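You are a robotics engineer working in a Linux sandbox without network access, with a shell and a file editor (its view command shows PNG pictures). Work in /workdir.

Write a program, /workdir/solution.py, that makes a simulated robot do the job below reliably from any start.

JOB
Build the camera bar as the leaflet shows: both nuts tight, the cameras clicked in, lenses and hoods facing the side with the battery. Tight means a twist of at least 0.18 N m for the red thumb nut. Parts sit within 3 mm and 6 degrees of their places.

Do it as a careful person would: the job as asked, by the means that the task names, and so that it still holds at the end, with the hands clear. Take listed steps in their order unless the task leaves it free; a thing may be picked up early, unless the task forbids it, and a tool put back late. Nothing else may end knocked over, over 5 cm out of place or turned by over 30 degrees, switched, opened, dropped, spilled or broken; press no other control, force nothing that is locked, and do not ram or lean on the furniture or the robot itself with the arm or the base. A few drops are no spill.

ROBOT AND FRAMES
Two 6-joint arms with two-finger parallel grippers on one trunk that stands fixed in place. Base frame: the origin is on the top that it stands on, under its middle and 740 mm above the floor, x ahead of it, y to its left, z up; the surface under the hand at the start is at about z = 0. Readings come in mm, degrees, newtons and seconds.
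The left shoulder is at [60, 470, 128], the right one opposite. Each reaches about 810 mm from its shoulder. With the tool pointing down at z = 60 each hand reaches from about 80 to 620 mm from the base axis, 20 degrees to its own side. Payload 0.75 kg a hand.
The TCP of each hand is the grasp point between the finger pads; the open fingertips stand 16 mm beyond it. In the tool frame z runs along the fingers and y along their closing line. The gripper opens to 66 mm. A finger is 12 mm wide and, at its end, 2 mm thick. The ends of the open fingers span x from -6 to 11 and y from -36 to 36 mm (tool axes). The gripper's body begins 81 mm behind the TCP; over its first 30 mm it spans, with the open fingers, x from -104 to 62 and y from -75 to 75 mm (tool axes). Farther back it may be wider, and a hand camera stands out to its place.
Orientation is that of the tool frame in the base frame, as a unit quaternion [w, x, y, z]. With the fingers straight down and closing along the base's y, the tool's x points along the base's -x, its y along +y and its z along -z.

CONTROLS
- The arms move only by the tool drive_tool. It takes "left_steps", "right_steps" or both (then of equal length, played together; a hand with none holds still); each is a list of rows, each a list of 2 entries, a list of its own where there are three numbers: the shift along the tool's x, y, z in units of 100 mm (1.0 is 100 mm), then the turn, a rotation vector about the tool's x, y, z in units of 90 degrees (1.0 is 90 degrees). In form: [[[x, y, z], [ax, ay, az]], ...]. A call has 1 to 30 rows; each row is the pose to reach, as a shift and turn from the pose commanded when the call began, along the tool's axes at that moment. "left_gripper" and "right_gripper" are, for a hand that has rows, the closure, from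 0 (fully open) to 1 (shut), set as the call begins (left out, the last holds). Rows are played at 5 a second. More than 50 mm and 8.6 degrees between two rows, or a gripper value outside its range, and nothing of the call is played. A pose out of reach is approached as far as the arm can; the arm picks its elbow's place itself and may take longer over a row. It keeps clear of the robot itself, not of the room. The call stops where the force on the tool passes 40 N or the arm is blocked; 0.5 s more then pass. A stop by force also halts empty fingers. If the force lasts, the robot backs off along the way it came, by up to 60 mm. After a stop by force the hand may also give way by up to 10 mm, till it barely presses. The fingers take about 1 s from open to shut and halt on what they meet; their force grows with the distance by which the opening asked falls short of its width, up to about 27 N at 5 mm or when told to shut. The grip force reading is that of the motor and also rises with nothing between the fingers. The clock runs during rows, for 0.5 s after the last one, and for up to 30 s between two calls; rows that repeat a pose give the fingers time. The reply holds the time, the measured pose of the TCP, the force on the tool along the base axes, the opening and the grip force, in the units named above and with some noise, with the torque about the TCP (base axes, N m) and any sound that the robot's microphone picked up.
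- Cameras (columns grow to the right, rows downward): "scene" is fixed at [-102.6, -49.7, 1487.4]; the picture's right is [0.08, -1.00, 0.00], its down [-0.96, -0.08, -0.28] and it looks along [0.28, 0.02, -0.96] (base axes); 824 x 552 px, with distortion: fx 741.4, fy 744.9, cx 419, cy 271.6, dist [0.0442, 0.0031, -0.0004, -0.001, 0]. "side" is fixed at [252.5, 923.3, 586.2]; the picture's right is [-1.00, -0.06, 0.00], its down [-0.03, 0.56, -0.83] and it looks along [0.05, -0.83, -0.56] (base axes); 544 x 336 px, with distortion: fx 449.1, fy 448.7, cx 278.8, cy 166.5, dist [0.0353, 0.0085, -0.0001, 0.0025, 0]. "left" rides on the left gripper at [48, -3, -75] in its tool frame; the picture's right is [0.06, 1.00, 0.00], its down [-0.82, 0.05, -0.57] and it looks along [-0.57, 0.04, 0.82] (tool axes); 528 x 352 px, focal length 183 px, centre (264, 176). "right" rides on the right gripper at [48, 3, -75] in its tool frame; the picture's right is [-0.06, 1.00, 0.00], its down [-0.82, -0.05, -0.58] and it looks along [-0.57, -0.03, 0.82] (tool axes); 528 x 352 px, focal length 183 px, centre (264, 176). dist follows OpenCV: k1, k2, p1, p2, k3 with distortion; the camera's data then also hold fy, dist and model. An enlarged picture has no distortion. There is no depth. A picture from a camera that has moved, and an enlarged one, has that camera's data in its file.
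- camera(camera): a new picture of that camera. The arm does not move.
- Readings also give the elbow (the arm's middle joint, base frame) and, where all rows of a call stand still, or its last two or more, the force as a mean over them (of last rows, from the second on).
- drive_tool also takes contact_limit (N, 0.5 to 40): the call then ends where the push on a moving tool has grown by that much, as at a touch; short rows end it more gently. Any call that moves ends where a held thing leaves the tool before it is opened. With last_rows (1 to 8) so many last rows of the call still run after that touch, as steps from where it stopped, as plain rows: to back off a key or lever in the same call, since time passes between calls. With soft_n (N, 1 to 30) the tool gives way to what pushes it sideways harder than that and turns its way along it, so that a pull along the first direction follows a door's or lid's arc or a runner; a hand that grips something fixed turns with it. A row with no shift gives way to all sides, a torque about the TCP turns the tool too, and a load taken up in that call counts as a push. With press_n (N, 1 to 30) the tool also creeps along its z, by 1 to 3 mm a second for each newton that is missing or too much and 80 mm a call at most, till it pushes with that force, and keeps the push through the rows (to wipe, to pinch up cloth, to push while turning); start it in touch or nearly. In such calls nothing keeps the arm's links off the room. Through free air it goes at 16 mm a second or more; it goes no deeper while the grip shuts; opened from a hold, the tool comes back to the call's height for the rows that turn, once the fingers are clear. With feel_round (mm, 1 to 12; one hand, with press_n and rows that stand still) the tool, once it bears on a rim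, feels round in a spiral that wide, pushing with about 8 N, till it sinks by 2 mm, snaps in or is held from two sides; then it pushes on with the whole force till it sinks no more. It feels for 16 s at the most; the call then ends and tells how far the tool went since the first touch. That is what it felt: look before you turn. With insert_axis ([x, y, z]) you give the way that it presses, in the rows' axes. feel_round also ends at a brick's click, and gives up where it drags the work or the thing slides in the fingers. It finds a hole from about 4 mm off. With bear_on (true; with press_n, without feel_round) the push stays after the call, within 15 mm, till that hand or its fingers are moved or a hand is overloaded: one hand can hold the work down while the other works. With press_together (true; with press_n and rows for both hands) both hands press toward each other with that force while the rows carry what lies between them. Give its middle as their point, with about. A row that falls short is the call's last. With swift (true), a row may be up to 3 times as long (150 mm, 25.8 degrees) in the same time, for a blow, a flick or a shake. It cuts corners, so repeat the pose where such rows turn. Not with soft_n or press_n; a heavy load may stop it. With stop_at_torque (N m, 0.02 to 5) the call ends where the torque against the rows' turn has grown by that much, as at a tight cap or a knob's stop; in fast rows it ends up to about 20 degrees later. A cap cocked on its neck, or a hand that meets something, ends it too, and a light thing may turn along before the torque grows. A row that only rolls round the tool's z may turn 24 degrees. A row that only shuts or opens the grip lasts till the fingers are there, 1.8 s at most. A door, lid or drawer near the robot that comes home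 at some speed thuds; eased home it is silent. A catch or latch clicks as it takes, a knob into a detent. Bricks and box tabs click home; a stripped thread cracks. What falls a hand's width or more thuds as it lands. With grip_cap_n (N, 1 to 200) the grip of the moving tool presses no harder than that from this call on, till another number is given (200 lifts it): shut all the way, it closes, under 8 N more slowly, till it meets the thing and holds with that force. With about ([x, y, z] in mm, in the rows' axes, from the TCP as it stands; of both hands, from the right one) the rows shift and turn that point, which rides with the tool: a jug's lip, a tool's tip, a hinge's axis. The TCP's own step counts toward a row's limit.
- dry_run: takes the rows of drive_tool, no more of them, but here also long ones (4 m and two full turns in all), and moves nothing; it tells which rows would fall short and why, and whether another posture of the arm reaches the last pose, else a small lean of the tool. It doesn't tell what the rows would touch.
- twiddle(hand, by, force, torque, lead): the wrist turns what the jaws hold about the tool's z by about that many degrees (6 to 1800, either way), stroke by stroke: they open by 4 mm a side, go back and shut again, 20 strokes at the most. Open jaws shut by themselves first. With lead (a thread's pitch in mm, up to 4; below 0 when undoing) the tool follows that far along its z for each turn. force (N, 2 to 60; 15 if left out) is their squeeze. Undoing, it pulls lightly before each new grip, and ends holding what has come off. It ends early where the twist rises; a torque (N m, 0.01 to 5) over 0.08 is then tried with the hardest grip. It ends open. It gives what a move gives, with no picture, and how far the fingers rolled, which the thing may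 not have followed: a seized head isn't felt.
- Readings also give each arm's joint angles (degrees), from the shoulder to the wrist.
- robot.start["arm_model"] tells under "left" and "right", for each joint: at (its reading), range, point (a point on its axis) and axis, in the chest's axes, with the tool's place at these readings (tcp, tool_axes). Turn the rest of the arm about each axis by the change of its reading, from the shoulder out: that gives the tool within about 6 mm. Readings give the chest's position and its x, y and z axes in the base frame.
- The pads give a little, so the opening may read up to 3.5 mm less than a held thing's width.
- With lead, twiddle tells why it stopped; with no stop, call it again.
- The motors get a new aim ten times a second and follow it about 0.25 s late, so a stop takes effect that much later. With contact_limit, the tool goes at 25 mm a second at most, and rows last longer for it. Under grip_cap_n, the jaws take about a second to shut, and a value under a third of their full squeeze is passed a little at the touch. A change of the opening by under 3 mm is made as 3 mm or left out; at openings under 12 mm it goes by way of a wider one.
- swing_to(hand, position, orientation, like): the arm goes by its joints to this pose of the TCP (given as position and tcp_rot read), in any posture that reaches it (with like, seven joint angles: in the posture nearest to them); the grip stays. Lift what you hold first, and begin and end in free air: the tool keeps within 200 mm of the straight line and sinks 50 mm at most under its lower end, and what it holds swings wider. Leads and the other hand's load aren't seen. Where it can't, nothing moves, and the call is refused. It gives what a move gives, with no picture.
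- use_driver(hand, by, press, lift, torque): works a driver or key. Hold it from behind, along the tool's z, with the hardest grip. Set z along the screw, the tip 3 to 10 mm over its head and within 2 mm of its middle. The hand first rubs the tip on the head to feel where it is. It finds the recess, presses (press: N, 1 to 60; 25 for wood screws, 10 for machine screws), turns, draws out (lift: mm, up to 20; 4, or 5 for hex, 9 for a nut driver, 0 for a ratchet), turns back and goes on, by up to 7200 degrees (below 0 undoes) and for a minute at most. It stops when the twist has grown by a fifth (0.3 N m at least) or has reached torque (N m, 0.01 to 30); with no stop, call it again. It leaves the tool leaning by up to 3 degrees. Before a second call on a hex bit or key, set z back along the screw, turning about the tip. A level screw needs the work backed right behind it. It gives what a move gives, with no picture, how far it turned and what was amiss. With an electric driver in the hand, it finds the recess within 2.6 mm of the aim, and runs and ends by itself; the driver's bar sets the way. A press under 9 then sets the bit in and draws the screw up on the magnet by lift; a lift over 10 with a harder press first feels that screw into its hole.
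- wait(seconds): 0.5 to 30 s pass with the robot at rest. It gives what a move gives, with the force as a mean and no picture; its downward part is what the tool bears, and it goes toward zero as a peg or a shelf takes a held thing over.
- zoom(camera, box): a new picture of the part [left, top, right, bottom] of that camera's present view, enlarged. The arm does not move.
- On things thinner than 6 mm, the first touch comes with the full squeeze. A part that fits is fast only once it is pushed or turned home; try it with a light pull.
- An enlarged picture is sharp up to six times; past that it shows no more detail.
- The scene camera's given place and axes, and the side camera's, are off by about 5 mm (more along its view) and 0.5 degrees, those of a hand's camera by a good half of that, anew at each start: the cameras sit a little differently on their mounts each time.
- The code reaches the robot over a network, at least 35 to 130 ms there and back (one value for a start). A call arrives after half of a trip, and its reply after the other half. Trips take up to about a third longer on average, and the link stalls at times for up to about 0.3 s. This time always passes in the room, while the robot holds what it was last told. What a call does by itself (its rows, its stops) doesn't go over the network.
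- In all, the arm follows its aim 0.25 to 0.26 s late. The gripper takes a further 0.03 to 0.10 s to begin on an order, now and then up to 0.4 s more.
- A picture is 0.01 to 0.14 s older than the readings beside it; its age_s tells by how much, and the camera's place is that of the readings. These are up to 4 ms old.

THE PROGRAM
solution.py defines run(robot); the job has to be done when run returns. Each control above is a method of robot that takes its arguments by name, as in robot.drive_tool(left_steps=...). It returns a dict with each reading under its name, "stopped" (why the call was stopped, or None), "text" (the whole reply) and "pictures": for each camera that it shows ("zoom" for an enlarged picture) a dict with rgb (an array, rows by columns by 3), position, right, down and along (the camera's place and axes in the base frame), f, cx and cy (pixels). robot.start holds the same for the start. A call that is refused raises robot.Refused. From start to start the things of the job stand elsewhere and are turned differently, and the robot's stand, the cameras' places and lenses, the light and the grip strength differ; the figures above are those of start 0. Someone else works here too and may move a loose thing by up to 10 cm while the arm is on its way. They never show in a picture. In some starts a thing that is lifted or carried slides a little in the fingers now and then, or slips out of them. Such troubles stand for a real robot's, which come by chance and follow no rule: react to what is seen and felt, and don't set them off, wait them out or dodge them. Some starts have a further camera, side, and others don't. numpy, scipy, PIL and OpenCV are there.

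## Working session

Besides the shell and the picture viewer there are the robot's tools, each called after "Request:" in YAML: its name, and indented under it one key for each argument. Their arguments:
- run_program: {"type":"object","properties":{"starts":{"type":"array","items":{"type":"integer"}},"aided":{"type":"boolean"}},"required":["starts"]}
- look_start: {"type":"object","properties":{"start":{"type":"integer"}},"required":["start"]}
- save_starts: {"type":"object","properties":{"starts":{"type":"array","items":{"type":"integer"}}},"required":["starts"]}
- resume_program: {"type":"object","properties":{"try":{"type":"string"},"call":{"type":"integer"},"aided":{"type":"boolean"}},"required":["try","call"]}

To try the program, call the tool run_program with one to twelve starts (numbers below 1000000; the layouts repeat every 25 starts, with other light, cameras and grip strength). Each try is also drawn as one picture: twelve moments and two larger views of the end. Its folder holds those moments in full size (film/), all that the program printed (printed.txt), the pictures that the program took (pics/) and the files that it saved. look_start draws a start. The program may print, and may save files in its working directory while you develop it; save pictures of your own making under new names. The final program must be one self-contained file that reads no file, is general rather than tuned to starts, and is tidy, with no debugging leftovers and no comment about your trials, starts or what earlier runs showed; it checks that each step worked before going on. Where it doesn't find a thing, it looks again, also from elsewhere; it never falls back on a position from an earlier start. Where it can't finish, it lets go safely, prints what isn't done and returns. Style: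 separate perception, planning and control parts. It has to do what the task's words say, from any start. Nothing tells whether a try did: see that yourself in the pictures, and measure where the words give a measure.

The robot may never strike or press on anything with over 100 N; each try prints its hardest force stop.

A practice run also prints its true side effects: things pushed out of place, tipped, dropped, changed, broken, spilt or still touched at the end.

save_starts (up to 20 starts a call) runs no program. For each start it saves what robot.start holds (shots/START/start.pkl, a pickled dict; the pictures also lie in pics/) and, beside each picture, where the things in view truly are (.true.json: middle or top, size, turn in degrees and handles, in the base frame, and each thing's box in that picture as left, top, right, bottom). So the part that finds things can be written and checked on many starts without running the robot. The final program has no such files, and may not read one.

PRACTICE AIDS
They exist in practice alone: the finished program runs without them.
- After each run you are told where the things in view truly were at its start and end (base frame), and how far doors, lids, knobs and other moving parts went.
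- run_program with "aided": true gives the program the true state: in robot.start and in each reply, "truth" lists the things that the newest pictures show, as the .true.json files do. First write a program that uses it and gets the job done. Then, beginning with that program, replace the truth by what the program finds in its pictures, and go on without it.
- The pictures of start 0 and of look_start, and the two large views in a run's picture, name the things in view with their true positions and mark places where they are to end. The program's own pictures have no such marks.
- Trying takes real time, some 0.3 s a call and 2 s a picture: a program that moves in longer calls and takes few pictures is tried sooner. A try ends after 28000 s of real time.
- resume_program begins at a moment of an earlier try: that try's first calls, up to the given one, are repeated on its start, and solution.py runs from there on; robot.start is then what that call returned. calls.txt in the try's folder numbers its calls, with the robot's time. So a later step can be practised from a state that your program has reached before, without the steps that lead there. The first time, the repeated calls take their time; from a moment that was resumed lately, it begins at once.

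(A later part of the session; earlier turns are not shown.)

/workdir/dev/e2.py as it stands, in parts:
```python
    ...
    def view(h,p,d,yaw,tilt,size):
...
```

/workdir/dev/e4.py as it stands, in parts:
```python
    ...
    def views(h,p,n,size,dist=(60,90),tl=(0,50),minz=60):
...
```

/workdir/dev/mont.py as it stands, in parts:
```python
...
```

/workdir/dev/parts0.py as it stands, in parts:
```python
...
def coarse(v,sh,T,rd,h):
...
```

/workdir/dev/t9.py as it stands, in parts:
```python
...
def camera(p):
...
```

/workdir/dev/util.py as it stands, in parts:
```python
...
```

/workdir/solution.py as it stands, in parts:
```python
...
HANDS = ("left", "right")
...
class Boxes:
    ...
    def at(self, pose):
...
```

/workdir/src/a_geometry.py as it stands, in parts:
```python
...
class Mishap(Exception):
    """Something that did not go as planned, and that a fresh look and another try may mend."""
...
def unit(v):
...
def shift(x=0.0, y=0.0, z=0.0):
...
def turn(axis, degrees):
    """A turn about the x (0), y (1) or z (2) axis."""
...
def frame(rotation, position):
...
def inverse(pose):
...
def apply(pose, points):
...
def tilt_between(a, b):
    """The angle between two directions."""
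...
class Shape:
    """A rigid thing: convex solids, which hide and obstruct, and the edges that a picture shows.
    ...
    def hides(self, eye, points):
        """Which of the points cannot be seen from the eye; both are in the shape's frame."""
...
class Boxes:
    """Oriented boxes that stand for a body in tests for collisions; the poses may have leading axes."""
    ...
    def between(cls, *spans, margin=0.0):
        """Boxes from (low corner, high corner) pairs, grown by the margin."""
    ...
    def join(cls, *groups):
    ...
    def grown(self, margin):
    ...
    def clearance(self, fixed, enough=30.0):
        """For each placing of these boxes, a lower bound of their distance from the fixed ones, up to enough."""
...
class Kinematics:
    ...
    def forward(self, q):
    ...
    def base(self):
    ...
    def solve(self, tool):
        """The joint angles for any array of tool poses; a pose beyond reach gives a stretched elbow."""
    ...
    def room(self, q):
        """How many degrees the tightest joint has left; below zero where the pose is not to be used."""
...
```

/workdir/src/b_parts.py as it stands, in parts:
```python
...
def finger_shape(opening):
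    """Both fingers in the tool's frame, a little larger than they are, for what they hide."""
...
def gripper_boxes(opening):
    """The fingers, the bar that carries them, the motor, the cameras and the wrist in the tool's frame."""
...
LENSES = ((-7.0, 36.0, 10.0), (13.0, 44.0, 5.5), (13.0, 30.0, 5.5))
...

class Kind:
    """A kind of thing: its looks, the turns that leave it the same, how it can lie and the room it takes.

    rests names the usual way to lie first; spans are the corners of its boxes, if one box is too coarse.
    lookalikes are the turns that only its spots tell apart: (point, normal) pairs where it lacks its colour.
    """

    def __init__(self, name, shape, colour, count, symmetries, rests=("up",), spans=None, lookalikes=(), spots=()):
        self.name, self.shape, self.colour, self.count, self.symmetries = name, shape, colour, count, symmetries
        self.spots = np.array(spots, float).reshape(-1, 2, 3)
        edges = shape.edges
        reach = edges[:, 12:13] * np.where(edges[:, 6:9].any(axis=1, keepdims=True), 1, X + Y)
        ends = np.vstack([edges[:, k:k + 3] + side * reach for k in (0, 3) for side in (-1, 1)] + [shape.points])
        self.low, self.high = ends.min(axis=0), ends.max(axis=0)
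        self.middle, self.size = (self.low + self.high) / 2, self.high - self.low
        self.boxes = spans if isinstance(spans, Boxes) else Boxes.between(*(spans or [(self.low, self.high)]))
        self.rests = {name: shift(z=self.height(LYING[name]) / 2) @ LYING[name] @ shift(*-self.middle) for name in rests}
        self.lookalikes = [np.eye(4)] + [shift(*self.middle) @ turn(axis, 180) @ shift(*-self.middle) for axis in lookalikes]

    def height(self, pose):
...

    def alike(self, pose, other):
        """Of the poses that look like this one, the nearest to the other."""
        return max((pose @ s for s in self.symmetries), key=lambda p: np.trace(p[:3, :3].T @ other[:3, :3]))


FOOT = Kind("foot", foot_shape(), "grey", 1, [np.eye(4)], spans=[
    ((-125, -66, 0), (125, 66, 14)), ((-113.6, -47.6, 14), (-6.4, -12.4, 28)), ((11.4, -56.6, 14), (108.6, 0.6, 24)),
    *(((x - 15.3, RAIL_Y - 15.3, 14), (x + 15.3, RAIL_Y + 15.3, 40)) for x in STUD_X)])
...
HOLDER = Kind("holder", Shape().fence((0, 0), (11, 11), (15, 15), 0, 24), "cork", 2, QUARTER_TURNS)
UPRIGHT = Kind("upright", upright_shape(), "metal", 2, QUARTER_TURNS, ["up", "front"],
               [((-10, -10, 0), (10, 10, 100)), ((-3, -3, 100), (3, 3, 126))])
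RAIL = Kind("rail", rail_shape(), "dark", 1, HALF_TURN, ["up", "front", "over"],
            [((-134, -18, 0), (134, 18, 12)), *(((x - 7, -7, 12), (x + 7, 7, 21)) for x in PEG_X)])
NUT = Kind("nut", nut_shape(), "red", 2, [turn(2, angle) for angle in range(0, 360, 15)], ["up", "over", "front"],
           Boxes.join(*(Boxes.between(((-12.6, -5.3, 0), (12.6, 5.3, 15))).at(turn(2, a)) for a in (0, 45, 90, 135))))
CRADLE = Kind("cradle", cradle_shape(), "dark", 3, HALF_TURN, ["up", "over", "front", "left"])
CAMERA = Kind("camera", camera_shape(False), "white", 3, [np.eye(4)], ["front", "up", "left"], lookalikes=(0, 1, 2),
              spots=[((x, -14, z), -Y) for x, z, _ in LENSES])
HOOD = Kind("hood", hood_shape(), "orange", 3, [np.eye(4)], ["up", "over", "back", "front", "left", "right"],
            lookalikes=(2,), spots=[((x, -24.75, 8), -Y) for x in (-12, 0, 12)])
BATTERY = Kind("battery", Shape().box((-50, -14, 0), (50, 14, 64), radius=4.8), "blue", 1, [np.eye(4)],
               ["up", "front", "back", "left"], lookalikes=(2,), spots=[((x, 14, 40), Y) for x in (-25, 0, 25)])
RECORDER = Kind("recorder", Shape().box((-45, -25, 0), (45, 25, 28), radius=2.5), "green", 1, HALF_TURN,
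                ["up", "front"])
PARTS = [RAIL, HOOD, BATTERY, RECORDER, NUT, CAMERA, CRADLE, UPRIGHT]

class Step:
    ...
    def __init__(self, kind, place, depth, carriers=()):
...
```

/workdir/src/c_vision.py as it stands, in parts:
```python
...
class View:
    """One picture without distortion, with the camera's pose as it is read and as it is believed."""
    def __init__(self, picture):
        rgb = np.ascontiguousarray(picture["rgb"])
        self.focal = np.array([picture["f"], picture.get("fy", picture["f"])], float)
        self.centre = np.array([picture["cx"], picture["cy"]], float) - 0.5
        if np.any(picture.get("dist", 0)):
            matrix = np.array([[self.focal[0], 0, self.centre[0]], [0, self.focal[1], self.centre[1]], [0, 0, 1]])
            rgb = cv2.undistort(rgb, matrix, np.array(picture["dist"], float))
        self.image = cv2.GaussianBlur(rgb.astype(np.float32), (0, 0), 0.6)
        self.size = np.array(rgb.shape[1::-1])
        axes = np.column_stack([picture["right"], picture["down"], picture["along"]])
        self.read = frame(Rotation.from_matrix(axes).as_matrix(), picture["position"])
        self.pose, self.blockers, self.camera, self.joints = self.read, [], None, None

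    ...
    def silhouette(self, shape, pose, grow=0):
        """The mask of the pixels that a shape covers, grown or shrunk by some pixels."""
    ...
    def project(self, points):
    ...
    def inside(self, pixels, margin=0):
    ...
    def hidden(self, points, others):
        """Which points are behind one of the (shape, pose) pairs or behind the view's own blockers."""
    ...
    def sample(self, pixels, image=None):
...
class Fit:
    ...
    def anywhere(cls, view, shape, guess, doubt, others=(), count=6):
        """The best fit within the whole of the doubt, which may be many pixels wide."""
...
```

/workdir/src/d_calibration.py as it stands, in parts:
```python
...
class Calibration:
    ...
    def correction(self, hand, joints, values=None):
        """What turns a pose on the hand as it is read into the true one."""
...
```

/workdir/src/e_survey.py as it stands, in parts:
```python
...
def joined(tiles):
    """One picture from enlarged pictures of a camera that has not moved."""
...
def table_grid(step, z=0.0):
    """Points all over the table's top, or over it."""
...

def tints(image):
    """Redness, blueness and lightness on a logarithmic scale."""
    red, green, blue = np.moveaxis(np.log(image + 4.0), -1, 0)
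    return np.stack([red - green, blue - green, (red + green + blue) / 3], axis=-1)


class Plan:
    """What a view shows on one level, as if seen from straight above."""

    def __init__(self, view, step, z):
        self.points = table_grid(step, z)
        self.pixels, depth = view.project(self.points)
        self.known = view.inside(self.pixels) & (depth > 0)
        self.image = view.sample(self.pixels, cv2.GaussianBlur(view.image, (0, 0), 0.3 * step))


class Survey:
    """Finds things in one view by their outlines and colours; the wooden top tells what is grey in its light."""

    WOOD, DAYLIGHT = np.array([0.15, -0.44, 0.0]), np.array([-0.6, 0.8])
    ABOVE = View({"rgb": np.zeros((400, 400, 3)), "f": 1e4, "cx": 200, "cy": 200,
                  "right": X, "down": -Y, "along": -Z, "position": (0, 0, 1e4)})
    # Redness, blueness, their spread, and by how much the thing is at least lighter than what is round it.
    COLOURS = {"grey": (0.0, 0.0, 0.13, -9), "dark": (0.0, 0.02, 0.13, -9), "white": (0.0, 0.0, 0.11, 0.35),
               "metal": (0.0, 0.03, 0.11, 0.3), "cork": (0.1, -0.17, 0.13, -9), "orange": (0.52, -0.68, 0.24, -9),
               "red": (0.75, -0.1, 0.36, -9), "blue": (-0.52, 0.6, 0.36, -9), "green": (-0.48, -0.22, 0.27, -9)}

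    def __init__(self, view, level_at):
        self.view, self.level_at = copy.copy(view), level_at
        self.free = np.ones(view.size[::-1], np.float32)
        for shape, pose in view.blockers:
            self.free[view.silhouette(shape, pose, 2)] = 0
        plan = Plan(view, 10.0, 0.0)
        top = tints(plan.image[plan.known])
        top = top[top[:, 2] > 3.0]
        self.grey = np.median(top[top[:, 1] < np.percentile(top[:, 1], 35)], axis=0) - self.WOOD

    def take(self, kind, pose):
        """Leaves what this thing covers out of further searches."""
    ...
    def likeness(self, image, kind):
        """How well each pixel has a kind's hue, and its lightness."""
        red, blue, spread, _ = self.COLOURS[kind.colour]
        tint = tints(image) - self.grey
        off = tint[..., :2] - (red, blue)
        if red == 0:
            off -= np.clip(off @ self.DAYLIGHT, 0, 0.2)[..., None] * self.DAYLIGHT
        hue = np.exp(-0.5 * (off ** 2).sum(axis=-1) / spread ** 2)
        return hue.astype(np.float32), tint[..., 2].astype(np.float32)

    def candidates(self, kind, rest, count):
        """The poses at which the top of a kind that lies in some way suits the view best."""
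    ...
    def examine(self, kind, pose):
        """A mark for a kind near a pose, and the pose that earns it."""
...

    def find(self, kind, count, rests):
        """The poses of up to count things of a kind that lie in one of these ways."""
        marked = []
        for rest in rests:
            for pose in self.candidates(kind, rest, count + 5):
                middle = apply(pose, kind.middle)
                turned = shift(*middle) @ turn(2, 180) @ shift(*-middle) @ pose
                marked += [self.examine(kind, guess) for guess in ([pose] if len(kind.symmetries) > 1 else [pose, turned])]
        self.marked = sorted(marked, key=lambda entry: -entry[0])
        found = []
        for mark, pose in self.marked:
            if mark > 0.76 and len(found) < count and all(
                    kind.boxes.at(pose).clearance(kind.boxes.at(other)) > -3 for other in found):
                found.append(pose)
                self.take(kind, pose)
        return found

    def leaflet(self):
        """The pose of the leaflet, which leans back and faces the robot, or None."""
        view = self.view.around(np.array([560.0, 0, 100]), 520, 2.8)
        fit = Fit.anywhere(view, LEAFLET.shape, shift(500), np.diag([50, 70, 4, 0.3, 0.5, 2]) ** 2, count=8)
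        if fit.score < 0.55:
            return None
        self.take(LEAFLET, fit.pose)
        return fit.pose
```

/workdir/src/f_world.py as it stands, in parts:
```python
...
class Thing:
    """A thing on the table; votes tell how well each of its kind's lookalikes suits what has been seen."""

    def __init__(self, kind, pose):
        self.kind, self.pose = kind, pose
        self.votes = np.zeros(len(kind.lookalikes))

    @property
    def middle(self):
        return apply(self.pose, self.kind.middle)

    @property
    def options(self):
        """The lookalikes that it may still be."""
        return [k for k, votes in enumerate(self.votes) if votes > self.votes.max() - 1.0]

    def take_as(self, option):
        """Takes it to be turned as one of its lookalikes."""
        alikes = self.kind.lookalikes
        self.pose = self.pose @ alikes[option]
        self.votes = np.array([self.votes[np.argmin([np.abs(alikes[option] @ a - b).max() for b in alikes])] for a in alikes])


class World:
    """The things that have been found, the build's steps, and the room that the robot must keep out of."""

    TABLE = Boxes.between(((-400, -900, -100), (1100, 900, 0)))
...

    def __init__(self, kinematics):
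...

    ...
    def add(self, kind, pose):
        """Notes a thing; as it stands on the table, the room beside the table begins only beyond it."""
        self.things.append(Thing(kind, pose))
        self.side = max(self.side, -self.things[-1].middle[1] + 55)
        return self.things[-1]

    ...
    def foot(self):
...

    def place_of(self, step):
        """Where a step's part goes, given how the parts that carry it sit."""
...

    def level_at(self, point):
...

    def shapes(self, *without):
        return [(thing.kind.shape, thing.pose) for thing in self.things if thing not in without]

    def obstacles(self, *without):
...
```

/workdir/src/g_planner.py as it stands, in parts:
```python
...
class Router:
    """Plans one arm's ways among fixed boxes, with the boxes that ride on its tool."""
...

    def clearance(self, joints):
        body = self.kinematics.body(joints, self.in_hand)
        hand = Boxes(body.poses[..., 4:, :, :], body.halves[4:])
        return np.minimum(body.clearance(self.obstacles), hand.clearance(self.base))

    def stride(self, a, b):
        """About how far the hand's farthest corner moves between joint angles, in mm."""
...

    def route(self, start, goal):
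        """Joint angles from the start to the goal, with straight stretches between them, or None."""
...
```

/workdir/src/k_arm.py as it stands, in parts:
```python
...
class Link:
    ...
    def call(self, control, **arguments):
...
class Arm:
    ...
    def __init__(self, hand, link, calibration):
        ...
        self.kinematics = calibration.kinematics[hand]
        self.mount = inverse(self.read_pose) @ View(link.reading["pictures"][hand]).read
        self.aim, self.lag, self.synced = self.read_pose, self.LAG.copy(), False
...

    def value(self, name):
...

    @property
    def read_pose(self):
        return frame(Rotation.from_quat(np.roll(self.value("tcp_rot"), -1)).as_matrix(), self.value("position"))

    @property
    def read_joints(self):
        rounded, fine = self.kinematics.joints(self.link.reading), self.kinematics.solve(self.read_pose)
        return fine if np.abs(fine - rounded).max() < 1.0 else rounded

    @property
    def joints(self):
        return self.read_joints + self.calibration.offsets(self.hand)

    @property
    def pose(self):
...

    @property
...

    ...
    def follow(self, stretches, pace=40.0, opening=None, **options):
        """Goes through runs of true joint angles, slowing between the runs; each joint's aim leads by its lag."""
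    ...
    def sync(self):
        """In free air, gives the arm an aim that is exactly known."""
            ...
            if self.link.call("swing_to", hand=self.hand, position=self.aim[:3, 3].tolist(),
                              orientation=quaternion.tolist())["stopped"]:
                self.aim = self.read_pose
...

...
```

```bash
cd /workdir; cat >> src/c_vision.py <<'E'

    @classmethod
    def closely(cls, views, shape, guess, doubt, others=()):
        """The best fit in a wide view, the first one, refined with closer views."""
        rough = cls.anywhere(views[0], shape, guess, doubt, others)
        return cls(views, shape, guess, doubt, others, start=rough.pose)


def tints(image):
    """Redness, blueness and lightness on a logarithmic scale."""
    red, green, blue = np.moveaxis(np.log(image + 4.0), -1, 0)
    return np.stack([red - green, blue - green, (red + green + blue) / 3], axis=-1)


def spots_in_view(kind, pose, view, others=()):
    """The pixels of those of a kind's spots that face the camera with nothing in their way."""
    points, normals = apply(pose, kind.spots[:, 0] + kind.spots[:, 1]), kind.spots[:, 1] @ pose[:3, :3].T
    pixels, depth = view.project(points)
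    facing = (unit(view.pose[:3, 3] - points) * normals).sum(axis=1) > 0.3
    return pixels[facing & (depth > 0) & view.inside(pixels, 3) & ~view.hidden(points, others)]


def spot_votes(kind, pose, view, others=()):
    """For each lookalike, 1 if the view shows its spots, -1 if it shows the plain body there, else 0."""
    votes = np.zeros(len(kind.lookalikes))
    body = view.silhouette(kind.shape, pose, -1)
    if not len(kind.spots) or not body.any():
        return votes
    hue = np.r_[COLOURS[kind.colour][:2], 0.0]
    tone = (tints(cv2.GaussianBlur(view.image, (0, 0), 1.5)) @ (unit(hue) / 0.22 if hue.any() else Z / 0.9)).astype(np.float32)
    seen = [view.sample(pixels, tone) if len(pixels) > 1 else np.zeros(0)
            for pixels in (spots_in_view(kind, pose @ alike, view, others) for alike in kind.lookalikes)]
    for k, tones in enumerate(seen):
        if len(tones):
            plain = np.percentile(tone[body], 70) if hue.any() else np.concatenate(seen).max()
            votes[k] = 1 if np.median(tones) < plain - 1 else -1
            log("   spots", kind.name, k, plain - tones)  # DEV
    return votes
E
python3 - <<'E'
p='/workdir/src/e_survey.py'; s=open(p).read()
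a=s.index('def tints(image):'); b=s.index('class Plan:')
s=s[:a]+s[b:]
a=s.index('    # Redness, blueness, their spread'); b=s.index('    def __init__(self, view, level_at):')
s=s[:a].rstrip('\n')+'\n\n'+s[b:]
s=s.replace('self.COLOURS','COLOURS')
a=s.index('    def find(self, kind, count, rests):'); b=s.index('    def leaflet(self):')
s=s[:a]+'''    def marked(self, kind, count, rests):
        """Marks and poses for a kind that lies in one of these ways, the best first."""
        marked = []
        for rest in rests:
            for pose in self.candidates(kind, rest, count + 5):
                middle = apply(pose, kind.middle)
                turned = shift(*middle) @ turn(2, 180) @ shift(*-middle) @ pose
                marked += [self.examine(kind, guess) for guess in ([pose, turned] if kind in (FOOT, HOOD) else [pose])]
        return sorted(marked, key=lambda entry: -entry[0])

    def find(self, wanted, any_way=False):
        """(kind, pose) pairs for up to so many things of each wanted kind; the clearest are taken first."""
        found, marked = [], {}
        for least, kind in itertools.product((0.92, 0.76), wanted):
            missing = wanted[kind] - sum(other is kind for other, _ in found)
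            if missing > 0 and kind not in marked:
                marked[kind] = self.marked(kind, missing, list(kind.rests)[:None if any_way else kind.usual])
            for mark, pose in marked.get(kind, ()):
                if mark > least and missing > 0 and all(
                        kind.boxes.at(pose).clearance(other.boxes.at(at)) > -3 for other, at in found):
                    found.append((kind, pose))
                    log("  found", kind.name, round(mark, 2), apply(pose, kind.middle), pose[2, :3].round())  # DEV
                    self.take(kind, pose)
                    missing -= 1
        return found

'''+s[b:]
open(p,'w').write(s)
p='/workdir/src/b_parts.py'; s=open(p).read()
s=s.replace('''    rests names the usual way to lie first; spans are the corners of its boxes, if one box is too coarse.
''','''    rests names the ways to lie, the usual ones first; spans are its boxes' corners, if one box is too coarse.
''')
s=s.replace('''    def __init__(self, name, shape, colour, count, symmetries, rests=("up",), spans=None, lookalikes=(), spots=()):
        self.name, self.shape, self.colour, self.count, self.symmetries = name, shape, colour, count, symmetries
        self.spots = np.array(spots, float).reshape(-1, 2, 3)
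''','''    def __init__(self, name, shape, colour, count, symmetries, rests=("up",), spans=None, lookalikes=(), spots=(), usual=1):
        self.name, self.shape, self.colour, self.count, self.symmetries = name, shape, colour, count, symmetries
        self.spots, self.usual = np.array(spots, float).reshape(-1, 2, 3), usual
''')
s=s.replace('''spots=[((x, -14, z), -Y) for x, z, _ in LENSES])''','''spots=[((x, -14, z), -Y) for x, z, _ in LENSES], usual=3)''')
s=s.replace('''PARTS = [RAIL, HOOD, BATTERY, RECORDER, NUT, CAMERA, CRADLE, UPRIGHT]''','''PARTS = [RAIL, HOOD, BATTERY, RECORDER, NUT, CRADLE, CAMERA, UPRIGHT]''')
s=s.replace('''

class Kind:''','''
# Redness, blueness, their spread, and by how much a thing of the colour is at least lighter than what is round it.
COLOURS = {"grey": (0.0, 0.0, 0.13, -9), "dark": (0.0, 0.02, 0.13, -9), "white": (0.0, 0.0, 0.11, 0.35),
           "metal": (0.0, 0.03, 0.11, 0.3), "cork": (0.1, -0.17, 0.13, -9), "orange": (0.52, -0.68, 0.24, -9),
           "red": (0.75, -0.1, 0.36, -9), "blue": (-0.52, 0.6, 0.36, -9), "green": (-0.48, -0.22, 0.27, -9)}


class Kind:''')
s=s.replace('''    def alike(self, pose, other):''','''    def levelled(self, pose, z):
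        """The nearest pose at which the thing lies flat on the level z."""
        up = np.eye(3)[np.abs(pose[2, :3]).argmax()]
        up = pose[:3, :3] @ up * np.sign(pose[2, :3] @ up)
        flat = frame(cv2.Rodrigues(unit(np.cross(up, Z)) * np.radians(tilt_between(up, Z)))[0] @ pose[:3, :3], 0.0)
        return shift(*apply(pose, self.middle)[:2], z + self.height(flat) / 2) @ flat @ shift(*-self.middle)

    def alike(self, pose, other):''')
open(p,'w').write(s)
E
cat dev/t14.py | head -30
```

```text
from data import *
import time
import util
_o=open
def _open(f,*a):
    import io
    t=_o(f,*a)
    if not f.endswith('e_survey.py'): return t
    return io.StringIO(t.read().replace('        stands_out =','        STAT[id(fit.pose)]=(fit.pose,fit.score,hue[whole&free].mean(),hue[ring].mean(),np.median(light[whole&free])-np.median(light[ring]))\n        stands_out ='))
util.open=_open
g=loadsrc(); STAT=g['STAT']={}; globals().update(g); ROWS=[]
D=pickle.load(open('mosaics.pkl','rb')); START=pickle.load(open('/workdir/shots/0/start.pkl','rb')); KIN={h:Kinematics(h,START) for h in HANDS}
G=Boxes.between(((-30,-60,-70),(30,60,16)),((-25,-76,-96),(25,76,-70)),((-110,-25,-200),(60,25,-70)))
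ims=[]
for k in map(int,sys.argv[1:]):
    t0=time.time(); m,tr=D[k]; v=View(m); trays=[]
    for h,s in(('left',1),('right',-1)): v.blockers+=[(KIN[h].body(np.array([-8.*s,-5,35,0,30,0]),G).shape(),np.eye(4)),(KIN[h].base().shape(),np.eye(4))]
    v.blockers.append((Boxes.between(((-50,-50,0),(50,50,30))).shape(),np.eye(4)))
    def level(p): return 4. if any((np.abs(apply(inverse(t),p)[:2])<140).all() for t in trays) else 0.
    S=Survey(v,level); out=[]; cs=[]
    L=S.leaflet(); out.append('leaf %s'%(None if L is None else L[:3,3].round()))
    for kind in [FOOT,TRAY]+PARTS:
        t1=time.time(); f=S.find(kind,kind.count,['front','up','left'] if kind is CAMERA else ['up'])
        if kind is TRAY: trays+=f
        ts=[t for t in tr if t['kind']==kind.name]; txt=''
        seen=[]
        for mk,P in S.marked:
            c=apply(P,kind.middle)
            if any(np.linalg.norm(c-o)<25 for o in seen) or len(seen)>kind.count: continue
            seen.append(c)
```

```bash
cd /workdir; python3 - <<'E'
p='/workdir/src/f_world.py'; s=open(p).read()
s=s.replace('''    """A thing on the table; votes tell how well each of its kind's lookalikes suits what has been seen."""

    def __init__(self, kind, pose):
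        self.kind, self.pose = kind, pose
        self.votes = np.zeros(len(kind.lookalikes))
''','''    """A thing on a level of the table; votes tell how well each of its kind's lookalikes suits what has been seen."""

    def __init__(self, kind, pose, level):
        self.kind, self.pose, self.level = kind, pose, level
        self.votes = np.zeros(len(kind.lookalikes))
''')
a=s.index('    def take_as(self, option):'); b=s.index('class World:')
s=s[:a]+'''    @property
    def levelled(self):
        return self.kind.levelled(self.pose, self.level)

    def vote(self, votes):
        """Takes in votes, and takes the thing to be turned as the best lookalike; tells that turn."""
        alikes, votes = self.kind.lookalikes, self.votes + votes
        best = alikes[votes.argmax()]
        self.pose = self.pose @ best
        self.votes = np.array([votes[np.argmin([np.abs(best @ a - b).max() for b in alikes])] for a in alikes])
        return best


'''+s[b:]
s=s.replace('''        self.things.append(Thing(kind, pose))
''','''        self.things.append(Thing(kind, pose, self.level_at(apply(pose, kind.middle)) if kind in PARTS + [HOLDER] else 0.0))
''')
s=s.replace('''    def place_of(self, step):''','''    def build_shape(self):
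        """The foot with all that is built on it, in the foot's frame."""
        shape = Shape()
        for thing in self.built:
            shape.add(thing.kind.shape, inverse(self.foot.pose) @ thing.pose)
        return shape

    def place_of(self, step):''')
s=s.replace('''    def shapes(self, *without):
        return [(thing.kind.shape, thing.pose) for thing in self.things if thing not in without]
''','''    def near(self, point, distance):
        return [thing for thing in self.things
                if np.linalg.norm(thing.middle - point) < distance + np.linalg.norm(thing.kind.size) / 2]

    def shapes_near(self, point, *without):
        """The (shape, pose) pairs that may hide what is at a point."""
        return [(thing.kind.shape, thing.pose) for thing in self.near(point, 150) if thing not in without]
''')
open(p,'w').write(s)
p='/workdir/src/k_arm.py'; s=open(p).read()
s=s.replace('''                              orientation=quaternion.tolist())["stopped"]:''','''                              orientation=quaternion.tolist(), like=list(self.value("joint angles")))["stopped"]:''')
open(p,'w').write(s)
E
cat > src/h_vantage.py <<'E'


# ======================================================================================
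# PLANNING: where to look from
# ======================================================================================

def vantages(router, mount, point, distances, clear):
    """Joint angles with which the hand's camera sees a point over its fingers, with so many mm of room."""
    random, count = np.random.default_rng(0), 1500
    angles = random.uniform((0, 125, 0), (360, 180, 360), (count, 3))
    sights = frame(Rotation.from_euler("ZYZ", angles, degrees=True).as_matrix(), point)
    sights[:, :3, 3] -= sights[:, :3, 2] * random.uniform(*distances, (count, 1))
    joints = router.kinematics.solve(sights @ turn(0, -17) @ inverse(mount))
    joints = joints[router.kinematics.room(joints) > 8]
    return joints[router.clearance(joints, clear + 1) > clear]


def showings(router, thing, grasp, view):
    """Joint angles with which a held thing turns the side with its spots to a fixed camera, high over the table."""
    kinematics = router.kinematics
    joints = np.random.default_rng(0).uniform((-80, -40, 30, -90, 15, -160), (80, 40, 130, 90, 110, 160), (20000, 6))
    poses = kinematics.forward(joints) @ inverse(grasp.pose)
    middles, normals = poses[:, :3, 3], poses[:, :3, :3] @ thing.kind.spots[0, 1]
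    facing = (unit(view.pose[:3, 3] - middles) * normals).sum(axis=1)
    good = (facing > 0.75) & (np.abs(middles[:, 2] - 400) < 150) & view.inside(view.project(middles)[0], 50)
    joints, poses = joints[good], poses[good]
    free = router.clearance(joints) > 29
    joints, poses = joints[free][:150], poses[free][:150]
    hand = gripper_boxes(grasp.width)
    bare = [not kinematics.body(q, hand).shape().hides(view.pose[:3, 3], apply(pose, thing.kind.spots.sum(axis=1))).any()
            for q, pose in zip(joints, poses)]
    return joints[np.array(bare, bool)]
E
python3 - <<'E'
p='/workdir/src/g_planner.py'; s=open(p).read()
s=s.replace('''    def clearance(self, joints):
        body = self.kinematics.body(joints, self.in_hand)
        hand = Boxes(body.poses[..., 4:, :, :], body.halves[4:])
        return np.minimum(body.clearance(self.obstacles), hand.clearance(self.base))
''','''    def clearance(self, joints, enough=30.0):
        body = self.kinematics.body(joints, self.in_hand)
        hand = Boxes(body.poses[..., 4:, :, :], body.halves[4:])
        return np.minimum(body.clearance(self.obstacles, enough), hand.clearance(self.base, enough))
''')
open(p,'w').write(s)
E
cat > src/l_eyes.py <<'E'


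# ======================================================================================
# CONTROL: the cameras, and the arms' ways through the room
# ======================================================================================

class Eyes:
    """Takes pictures, and notes on each where its camera truly is and which of the robot's parts it shows."""

    MAST_FOOT = Boxes.between(((-50, -50, 0), (50, 50, 30))).shape()

    def __init__(self, link, calibration, arms):
        self.link, self.calibration, self.arms = link, calibration, arms
        self.lenses = {camera: View(link.reading["pictures"][camera]) for camera in HANDS + ("scene",)}

    def _noted(self, view, camera):
        view.camera = camera
        if camera in HANDS:
            arm = self.arms[camera]
            tool = view.read @ inverse(arm.mount)
            view.joints = arm.kinematics.solve(tool)
            view.tool = self.calibration.correction(camera, view.joints) @ tool
            view.blockers = [(finger_shape(arm.opening), view.tool)]
        else:
            bodies = [boxes for arm in self.arms.values() for boxes in
                      (arm.kinematics.body(arm.joints, gripper_boxes(arm.opening)), arm.kinematics.base())]
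            view.blockers = [(Boxes.join(*bodies).shape(), np.eye(4)), (self.MAST_FOOT, np.eye(4))]
        view.pose = self.calibration.camera(view)
        return view

    def outlook(self, camera):
        """A camera's present view, without a new picture."""
        view = copy.copy(self.lenses[camera])
        if camera in HANDS:
            view.read = self.arms[camera].read_pose @ self.arms[camera].mount
        return self._noted(view, camera)

    def wide(self, camera):
        return self._noted(View(self.link.call("camera", camera=camera)["pictures"][camera]), camera)

    def _zoom(self, camera, corner, size):
        return self.link.call("zoom", camera=camera, box=[int(round(v)) for v in (*corner, *corner + size)])["pictures"]["zoom"]

    def close(self, camera, points, margin=12.0):
        """An enlarged view of some points and so many mm round them; finer than the shapes are known is of no use."""
        view = self.outlook(camera)
        pixels, depth = view.project(np.atleast_2d(points))
        pixels, per_mm = np.clip(pixels, 0, view.size), view.focal[0] / max(np.median(depth), 30.0)
        low, high = pixels.min(axis=0) - margin * per_mm, pixels.max(axis=0) + margin * per_mm
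        size = view.size * min(max(((high - low) / view.size).max(), 0.2 * per_mm, 1 / 6), 0.9)
        return self._noted(View(self._zoom(camera, np.clip((low + high - size) / 2, 0, view.size - size), size)), camera)

    def table(self):
        """The scene camera's view of the whole table, joined from enlarged pictures."""
        view = self.outlook("scene")
        pixels, depth = view.project(table_grid(20).reshape(-1, 3))
        pixels = pixels[view.inside(pixels)]
        zoom = np.clip(np.median(depth) / view.focal[0] / 0.7, 1.5, 4)
        size, low, high = view.size / zoom, pixels.min(axis=0), pixels.max(axis=0)
        counts = np.ceil((high - low - size) / (size - 100 / zoom)).astype(int) + 1
        corners = itertools.product(*(np.linspace(a, b, n) for a, b, n in zip(low, np.maximum(high - size, low), counts)))
        tiles = [self._zoom("scene", np.array(corner), size) for corner in corners
                 if (np.abs(pixels - corner - size / 2) < 0.45 * size).all(axis=1).any()]
        return self._noted(View(joined(tiles)), "scene")


class Mover:
    """Takes an arm through free air, with the other one drawn up out of its way."""

    PARKED = {"left": np.array([-8.0, -5, 35, 0, 30, 0]), "right": np.array([8.0, -5, 35, 0, 30, 0])}

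    def __init__(self, world, arms):
        self.world, self.arms = world, arms
        self.margins = dict.fromkeys(HANDS, 25.0)

    def other(self, arm):
        return self.arms[HANDS[1 - HANDS.index(arm.hand)]]

    def parked_bodies(self):
        """For each hand, the room that the other arm takes while it is parked."""
        others = {hand: self.other(arm) for hand, arm in self.arms.items()}
        return {hand: Boxes.join(arm.kinematics.body(self.PARKED[arm.hand], gripper_boxes(arm.OPEN)), arm.kinematics.base())
                for hand, arm in others.items()}

    def router(self, arm, opening=None):
        in_hand = arm.in_hand if opening is None else gripper_boxes(opening)
        obstacles = Boxes.join(self.world.obstacles(arm.thing), self.other(arm).body)
        return Router(arm.kinematics, in_hand.grown(self.margins[arm.hand]), obstacles)

    def travel(self, arm, joints, opening=None):
        """Goes to the joint angles; False if no way is found."""
        way = self.router(arm, opening).route(arm.joints, joints)
        log("  travel", arm.hand, joints.round(), None if way is None else len(way))  # DEV
        if way is None:
            return False
        arm.sync()
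        stopped = arm.follow(way[1:], opening=opening)
        if arm.thing:
            arm.thing.pose = arm.pose @ inverse(arm.grasp.pose)
        if stopped:
            raise Mishap(f"the {arm.hand} arm was stopped on its way ({stopped})")
        return True

    def park(self, arm):
        if np.abs(arm.joints - self.PARKED[arm.hand]).max() > 9 and not self.travel(arm, self.PARKED[arm.hand]):
            raise Mishap(f"the {arm.hand} arm finds no way out")

    def go(self, arm, joints, opening=None):
        self.park(self.other(arm))
        return self.travel(arm, joints, opening)

    def go_near(self, arm, choices, costs=0.0):
        """Goes to the nearest of some rows of joint angles that can be reached; tells its index, or None."""
        for index in np.argsort(Router.stride(choices, arm.joints) + costs)[:5]:
            if self.go(arm, choices[index]):
                return index
        return None
E
sed -i 's/^    def stride(self, a, b):/    @staticmethod\n    def stride(a, b):/' src/g_planner.py
sed -i 's/self.pose, self.blockers, self.camera, self.joints = self.read, \[\], None, None/self.pose, self.blockers, self.camera, self.joints, self.tool = self.read, [], None, None, None/' src/c_vision.py
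```

```text
(no output)
```

Request:
run_program:
  starts: [3]

```text
start 3: the program ran to its end; ended at 305 s after 172 calls; force stops 0; side effects: none; picture: runs/010_start3/film.png
truly, at the start (base frame, mm): camera bar foot middle [316.0, -76.0, 20.0], turned -172.0 degrees; upright middle [390.0, 365.0, 67.0], turned -90.0 degrees; upright middle [390.0, 300.0, 67.0], turned -90.0 degrees; camera rail middle [462.0, 265.0, 15.0], turned -90.0 degrees; camera cradle middle [126.0, 46.0, 10.0], turned -82.0 degrees; sun hood middle [163.0, -299.0, 14.0], turned 107.0 degrees; camera cradle middle [435.0, -457.0, 14.0], turned -168.0 degrees; sun hood middle [365.0, -345.0, 18.0], turned -90.0 degrees; camera cradle middle [73.0, -250.0, 10.0], turned -146.0 degrees; sun hood middle [271.0, -358.0, 18.0], turned 166.0 degrees; bar battery middle [287.0, 370.0, 36.0], turned -106.0 degrees; green recorder middle [256.0, 204.0, 18.0], turned -92.0 degrees; red thumb nut middle [355.0, 213.0, 12.0], turned -161.0 degrees; red thumb nut middle [214.0, 452.0, 8.0], turned -39.0 degrees; bar camera middle [560.0, -419.0, 14.0], turned -134.0 degrees; bar camera middle [454.0, -309.0, 18.0], turned -21.0 degrees
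truly, at the end (base frame, mm): camera bar foot middle [316.0, -76.0, 20.0], turned -172.0 degrees; upright middle [266.0, -120.0, 77.0], turned 98.0 degrees; upright middle [377.0, -104.0, 77.0], turned 98.0 degrees; camera rail middle [321.0, -113.0, 125.0], turned 8.0 degrees; camera cradle middle [126.0, 46.0, 10.0], turned -82.0 degrees; sun hood middle [163.0, -299.0, 14.0], turned 107.0 degrees; camera cradle middle [435.0, -457.0, 14.0], turned -168.0 degrees; sun hood middle [365.0, -345.0, 18.0], turned -90.0 degrees; camera cradle middle [73.0, -250.0, 10.0], turned -146.0 degrees; sun hood middle [271.0, -358.0, 18.0], turned 166.0 degrees; bar battery middle [287.0, 370.0, 36.0], turned -106.0 degrees; green recorder middle [256.0, 204.0, 18.0], turned -92.0 degrees; red thumb nut middle [355.0, 213.0, 12.0], turned -161.0 degrees; red thumb nut middle [214.0, 452.0, 8.0], turned -39.0 degrees; bar camera middle [560.0, -419.0, 14.0], turned -134.0 degrees; bar camera middle [454.0, -309.0, 18.0], turned -21.0 degrees
Not done: the nut is not where it was
```

```bash
cd /workdir; cut -c1-170 runs/010_start3/log.txt | grep -v 'settle\|neighbour' | head -150; ls runs/010_start3/dbg | tr '\n' ' '
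```

```text
   0   travel left [-8 -5 35 0 30 0] 2
   2   travel right [8 -5 35 0 30 0] 2
  13   leaflet 0.82 [516.46 -44.48 -1.01]
  13   found foot 1.09 [312.3 -80.17 23.9] [0 0 1]
  14   travel left [-44 20 71 -36 80 -41] 2
  17   foot 0.78 0.85 258.93 [6.22 6.4 1.65 -1.6 -0.7 1.04]
  17   travel left [-50 -1 101 -33 44 -138] 2
  20   foot 0.80 0.85 367.26 [-0.36 0.91 0.67 -0.52 0.13 -0.08]
  20   travel left [-65 -5 103 10 47 81] 2
  24   foot 0.77 0.84 249.22 [-0.61 1.64 -0.81 -0.12 -0 0.15]
  24   travel left [-74 23 58 19 82 85] 2
  27   foot 0.80 0.84 266.14 [0.22 -1.9 1.77 -0.12 -0.04 0.1]
  27   travel left [-69 41 34 2 91 -125] 2
  31   foot 0.80 0.83 269.81 [-0.97 -2.11 0.37 -0.19 -0.26 0.09]
  31   travel left [-8 -5 35 0 30 0] 2
  32   travel right [27 12 77 29 101 -16] 2
  35   foot 0.82 0.81 238.84 [18.3 -10.06 -21.92 -2.04 -2.61 -0.51]
  35   travel right [38 -5 107 32 60 100] 2
  38   foot 0.75 0.87 420.87 [-2.4 3.65 0.26 -0.24 -0.16 -0.17]
  38   travel right [63 9 68 -1 89 136] 2
  41   foot 0.80 0.84 427.69 [-2.02 1.67 -1.58 -0.35 0.11 0.15]
  41   travel right [75 25 56 -23 110 -34] 2
  44   foot 0.81 0.84 369.86 [0.54 -1.38 0.32 -0.53 -0.43 -0.18]
  44   travel right [62 6 82 -9 76 -152] 2
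  47   foot 0.82 0.85 264.24 [0.27 -0.57 -0.05 -0.2 -0.28 -0.07]
  47   travel right [8 -5 35 0 30 0] 2
  50 calibration [True, True] 0.86 0.86 (0.06 0.02) [-0.62 -0.46 -0.03 0.67 1.89 -0.49 -1.57 0.05 2.07 -0.13 -0.04 -0.02 -0.67 -0.84 0.11 3.08 2.15 0.58 3.48 4.36 -2.27 0
  59   leaflet 0.82 [510.3 -40.27 5.62]
  59   found tray 1.19 [351.73 -347.88 9.64] [0 -0 1]
  59   found tray 1.07 [352.15 265.7 9.51] [-0 -0 1]
  59   found rail 1.01 [454.47 265.36 16.5] [-0 -0 1]
  59   found hood 1.11 [154.04 -300.59 13.52] [0 -0 1]
  59   found hood 1.07 [262.65 -360.53 17.53] [-0 0 1]
  59   found hood 1.06 [357.57 -347.73 17.52] [0 0 1]
  59   found battery 0.99 [280.58 372.74 36] [-0 -0 1]
  59   found recorder 1.02 [248.91 205.57 18.01] [-0 0 1]
  59   found nut 1.00 [206.74 454.24 7.5] [0 0 1]
  59   found cradle 1.07 [63.8 -251.03 11.92] [0 -0 1]
  59   found cradle 1.01 [117.85 46.54 11.93] [-0 0 1]
  59   found cradle 0.99 [427.87 -460.57 15.93] [0 -0 1]
  59   found camera 1.08 [314.81 -545.72 14.03] [0 1 0]
  59   found camera 1.07 [555.67 -423.2 14.01] [0 1 0]
  59   found camera 1.01 [447.86 -311.8 18.03] [0 1 0]
  59   found nut 0.91 [348.39 214.55 11.5] [0 0 1]
  59   found upright 0.92 [383.73 367.63 67] [0 0 1]
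  59   found upright 0.87 [383.62 302.24 67] [0 -0 1]
  59    spots camera 1 [0.11 0 0.03]
  59    spots camera 3 [0.09 0.3 0.17]
  59    spots camera 1 [0.01 0 0]
  59    spots camera 3 [0.01 0.03 0.02]
  59    spots camera 1 [0 0.01 0.01]
  59    spots camera 3 [0.01 0 0]
  59 == checkpoint upright sim 92 s, real 103 s, cpu 19 s
  59   plan upright [383.73 367.63 67] left cost 2.2 last tilt 29/30 end [368 -104 21] w 20
  59   plan upright [383.62 302.24 67] left cost 2.2 last tilt 29/30 end [368 -104 21] w 20
  59   travel left [-44 20 81 21 101 -135] 2
  62   inspect upright 0.68 108.48 [-0.53 -3.14 2.63 0.07 -0.26 -2.48]
  62   plan upright [382.8 299.03 69.63] left cost 2.7 last tilt 30/30 end [368 -104 21] w 20
  65   inspect upright 0.65 85.50 [0.39 0.25 3.14 0.01 -0.22 0.3]
  68   grip 19.30 20.00 [-0.33 0 -0.93 -0.03 -0.25 0.41]
  71   held 0.79 73.94 [0.12 -0.05 -2.53 0.63 0.81 -0.19]
  71   plan upright [381.9 298.48 101.78] left cost 1.6 last tilt -/30 end [368 -104 21] w 20
  71   travel left [-58 44 44 -13 63 26] 3
  75   held 0.78 77.18 [-0.1 0.17 0 -0.53 -0.62 -0.36]
  75   build 0.85 160.26 [0.44 0.32 -0.01 -0.35 -0.08 -0.08]
  75   line up 2.28 0.64
  83   entered -7.96 [-0.94 -0.19 18.04 -0.02 0.01 -0.03] [-0.8 0.8 -5.7]
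  84   down [0.3 -0.79 -0.22 0.04 -0 0.1] [0.7 0.1 7.4]
  88   build 0.85 175.76 [-0.11 -0.33 -0.3 -0.17 0.03 0]
  88   seat 0.81 62.28 [0.29 0.2 -0.33 -0.12 0.56 -0.62]
  88 == checkpoint upright sim 149 s, real 168 s, cpu 22 s
  88   plan upright [382.62 369.03 67.11] left cost 0.9 last tilt 14/15 end [257 -120 21] w 20
  88   travel left [-27 5 108 14 74 -122] 3
  92   inspect upright 0.74 81.12 [1.11 -4.57 3.01 0.35 -0.16 0.8]
  92   plan upright [383.56 364.08 70.01] left cost 1.4 last tilt 15/15 end [257 -120 21] w 20
  95   inspect upright 0.73 78.96 [-0.38 0.97 2.71 0.52 0.08 -0]
  98   grip 19.30 20.00 [-0.25 0.57 0.46 0.03 -0.08 0.2]
 101   held 0.77 74.02 [1.32 -0.37 -3.23 1.27 0.69 0.72]
 101   plan upright [382.3 362.34 106.22] left cost 0.6 last tilt -/16 end [257 -120 21] w 20
 101   travel left [-71 50 34 -2 81 10] 3
 105   held 0.77 70.46 [-0.01 -0.2 0.08 0.2 -0.03 -0.21]
 105   build 0.77 231.14 [0.16 0.09 0.36 -0.1 -0.04 0.08]
 105   line up 1.65 0.96
 113   entered -12.10 [-0.66 -1.08 13.9 0.35 -0.31 0.04] [5.1 -12.7 -1.2]
 114   down [-0.23 -0.94 0.3 -0.48 -0.08 -0.49] [5.5 -12.4 4.4]
 118   build 0.77 253.92 [0.15 -0.05 -0.24 -0.04 -0.01 -0.01]
 118   seat 0.78 65.00 [-0.53 0.31 0.08 0.26 -0.43 -0.94]
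 118 == checkpoint rail sim 197 s, real 227 s, cpu 26 s
 118   plan rail [456.14 261.96 17.06] left cost 3.2 relay tilt 4/5 end [329 -43 34] w 36
 118   travel left [-25 18 89 -5 71 66] 3
 121   inspect rail 0.77 151.38 [-0.28 1.25 2.67 -0.45 -0.02 -0.15]
 121   plan rail [455.85 263.28 19.17] left cost 3.4 relay tilt 5/5 end [329 -43 34] w 36
 124   inspect rail 0.81 147.16 [0.09 0.39 1.98 0.01 -0.06 0.04]
 128   grip 35.60 36.00 [-1.05 0.61 -1.13 0.09 0.28 -0.01]
 131   held 0.83 130.70 [-0.96 0.63 -0.35 0.17 -0.43 -0.04]
 131   travel left [-64 51 36 4 91 -72] 3
 134   held 0.84 130.90 [0.04 -0.1 0.06 0.05 -0.03 0.01]
 140   inspect rail 0.80 147.64 [-0.7 -0.11 1.5 -0.03 -0.07 -0.1]
 140   plan rail [327.16 -43.3 44.04] right cost 0.0 last tilt 0/0 end [313 -112 121] w 36
 140   travel left [-8 -5 35 0 30 0] 2
 141   travel right [58 31 63 -0 87 50] 2
 144   inspect rail 0.69 149.54 [0.37 2.51 1.42 0.01 -0.15 -0.09]
 144   plan rail [327.51 -40.79 43.95] right cost 0.2 last tilt 0/0 end [313 -112 121] w 36
 147   inspect rail 0.74 153.95 [0.34 -0.07 1.75 -0.08 -0.19 -0.05]
 150   grip 35.60 36.00 [0.2 -0.59 -2.82 -0.05 0.04 -0.04]
 153   held 0.80 131.17 [-0.53 0.51 -0.08 0.23 -0.14 0.15]
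 153   travel right [55 16 79 0 85 47] 3
 157   held 0.83 176.45 [0.09 -0.1 0.09 0.08 -0.1 -0.01]
 157   build 0.80 222.11 [-0.55 1.55 -0.57 0.36 -0.3 -0.23]
 157   carrier 0.00 0.00 [0 0 0 0 0 0]
 157   carrier 0.00 0.00 [0 0 0 0 0 0]
 157   line up 1.85 0.15
 162   entered -8.77 [-0.21 -1.48 17.23 -0.13 0.17 -0.07] [-1.7 -0.2 -1.4]
 163   down [0.72 0.1 1.21 0.1 -0.07 0.12] [0.9 -0.6 16.8]
 168   build 0.85 254.83 [-0.29 -0.75 1.45 -0.45 0.15 0.12]
 168   seat 0.84 216.96 [0 0.45 -0.37 0.43 0.09 0.04]
 168 == checkpoint nut sim 279 s, real 327 s, cpu 37 s
 168   plan nut [206.74 454.24 7.5] left cost 3.7 relay tilt 14/14 end [210 40 0] w 25.5
 168   plan nut [348.39 214.55 11.5] left cost 3.0 relay tilt 0/0 end [210 40 0] w 25.5
 168   travel right [8 -5 35 0 30 0] 2
 169   travel left [-42 9 102 0 69 -72] 2
 172   inspect nut 0.38 52.05 [0.57 -2.85 0.76 0.15 -0.04 4.21]
 172 NOT DONE the nut is not where it was
0017_cal.jpg 0020_cal.jpg 0024_cal.jpg 0027_cal.jpg 0031_cal.jpg 0035_cal.jpg 0038_cal.jpg 0041_cal.jpg 0044_cal.jpg 0047_cal.jpg 0062_see.jpg 0065_see.jpg 0071_held.jpg 0075_aim.jpg 0088_seat.jpg 0092_see.jpg 0095_see.jpg 0101_held.jpg 0105_aim.jpg 0118_seat.jpg 0121_see.jpg 0124_see.jpg 0131_held.jpg 0134_held.jpg 0140_see.jpg 0144_see.jpg 0147_see.jpg 0153_held.jpg 0157_aim.jpg 0168_seat.jpg 0172_see.jpg 
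```

```bash
cd /workdir; grep 'settle\|neighbour' runs/010_start3/log.txt | cut -c1-100 | head -60; D=runs/010_start3/dbg; python3 dev/mont.py 3 1 $D/0065_see.jpg $D/0075_aim.jpg $D/0088_seat.jpg $D/0157_aim.jpg $D/0168_seat.jpg $D/0172_see.jpg; sed -n '165,168p' runs/010_start3/replies.txt | cut -c1-900
```

```text
  62    neighbour tray 0.61 69.77 [1.47 -1.96 0.43 -0.03 0.13 0.52]
  62    neighbour rail 0.72 44.25 [1.12 -3.52 0.24 0.07 -0.03 0.07]
  62    neighbour battery 0.67 6.76 [-1.79 -0.38 0.04 0 0 0.73]
  62    neighbour upright 0.73 12.05 [-1.09 1.39 0.11 -0.01 -0.02 -1.01]
  65    neighbour tray 0.61 72.67 [0.39 -0.02 0.74 0.02 -0 0.05]
  65    neighbour rail 0.77 44.48 [0.27 -0.29 0.34 0.02 -0.05 0.12]
  65    neighbour battery 0.65 6.07 [-2.22 0.19 0.06 0 0 1.42]
  65    neighbour upright 0.61 4.88 [0.13 -0.57 -0.13 0.01 0.04 -0.7]
  66    settle [-0.14 1.9 -0.46] 0.12
  67    settle [0.33 0.4 0.93] 0.48
  76    settle [-1.26 -1.1 1.26] 0.22
  77    settle [-0.64 0.37 -3.53] 0.52
  78    settle [1.01 -1.07 3.86] 0.70
  79    settle [1.25 -1.42 -0.04] 0.57
  80    settle [-0.32 -1.64 -0.23] 0.42
  81    settle [1.07 -1.6 2.76] 0.47
  82    settle [-0.32 0.08 -0.43] 0.01
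  92    neighbour tray 0.65 77.00 [0.42 -1.76 0.04 0.12 -0.05 -0.45]
  92    neighbour rail 0.77 39.34 [0.47 0.45 -0.02 0.09 0.01 -0.15]
  92    neighbour battery 0.70 15.78 [-1.27 -4.15 0.1 -0.06 -0.02 0.93]
  95    neighbour tray 0.65 74.10 [-0.42 0.04 -0.01 0.04 -0.02 -0.18]
  95    neighbour rail 0.78 39.78 [-0.17 -0.01 0.01 0.01 0 -0]
  95    neighbour battery 0.70 14.64 [0.16 -0.19 -0.04 0.06 0.02 -0.37]
  96    settle [-1.13 1.09 -3.4] 0.49
  97    settle [0.04 -0.46 -0.74] 0.19
 106    settle [-0.31 -0.78 5.41] 0.49
 107    settle [-0.29 0.03 -3.36] 0.13
 108    settle [0.22 -1.24 -0.68] 0.35
 109    settle [0.75 -1.04 -0.86] 0.41
 110    settle [-0.12 -1.33 -1.36] 0.30
 111    settle [-0.4 0.41 -5.83] 0.27
 112    settle [-0.29 0.24 -1.94] 0.20
 121    neighbour tray 0.70 58.94 [0.69 -3.37 -1.02 -0.18 -0.11 -0.01]
 124    neighbour tray 0.69 60.14 [0.21 -1.48 -0.11 0.03 -0.05 -0.02]
 125    settle [-0.56 -1.2 -1.33] 0.35
 126    settle [1.17 0.16 0.85] 0.17
 127    settle [1.2 -0.13 1.03] 0.29
 148    settle [-1.23 -0.49 -1.7] 0.45
 149    settle [-0.51 0.27 0.66] 0.24
 158    settle [0.48 0.63 -1.51] 0.15
 159    settle [0.61 -0.42 0.2] 0.14
 160    settle [0.31 -0.33 0.1] 0.14
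 161    settle [0.27 -0 -1.22] 0.10
83 drive_tool {} 
    time: 141.5 | left_position: [374.2, -102.2, 119.8] | left_tcp_rot: [0.211, 0.628, 0.728, -0.178] | left_wrist_force: [-0.8, 0.8, -5.7] | left_mean force: [1.04, -1.84, -4.95] | left_ft_torque: [-0.37, -0.19, 0.06] | left_width: 19.1 | left_finger_force: 32.2 | left_joint angles: [57.5, 45.1, 0.0, 46.5, 14.2, 59.4, -28.3] | left_elbow: [197.0, 255.1, 297.9] | right_position: [399.6, -423.7, 805.3] | right_tcp_rot: [0.88, -0.037, 0.472, 0.034] | right_wrist_force: [-0.3, 0.0, 0.9] | right_mean force: [1.04, 0.33, 0.86] | right_ft_torque: [0.02, 0.01, 0.0] | right_width: 66.0 | right_finger_force: 0.0 | right_joint angles: [8.8, -5.2, 0.0, 34.0, -3.8, 27.9, -0.1] | right_elbow: [92.0, -464.9, 432.0] | left joints allow a turn about the tool's z of: [140.0, -200.0] | chest position: [-0.1, 0.0, 127.8] | chest axes: [[1.0, 0.0, 0.0], [0.0, 1.0, 0.0], [0.0, 0.0, 1.0]]
84 drive_tool {} 
    time: 144.9 | left_position: [375.5, -102.6, 101.5] | left_tcp_rot: [0.211, 0.627, 0.729, -0.177] | left_wrist_force: [0.7, 0.1, 7.4] | left_mean force: [0.63, -1.44, 5.43] | left_ft_torque: [0.34, 0.27, -0.12] | left_width: 19.1 | left_finger_force: 31.8 | left_joint angles: [57.5, 45.7, 0.0, 49.0, 14.5, 56.4, -28.9] | left_elbow: [197.9, 253.9, 295.0] | right_position: [399.6, -423.6, 805.5] | right_tcp_rot: [0.88, -0.037, 0.472, 0.034] | right_wrist_force: [0.8, 0.6, 0.4] | right_mean force: [0.82, -0.03, 0.97] | right_ft_torque: [-0.05, 0.02, -0.01] | right_width: 66.0 | right_finger_force: 0.1 | right_joint angles: [8.8, -5.2, 0.0, 34.0, -3.8, 27.9, -0.1] | right_elbow: [90.8, -465.0, 431.7] | left joints allow a turn about the tool's z of: [140.0, -200.0] | chest position: [-0.1, 0.0, 127.8] | chest axes: [[1.0, 0.0, 0.0001], [0.0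, 1.0, 0.0], [-0.0001, 0.0, 1.0]]
```

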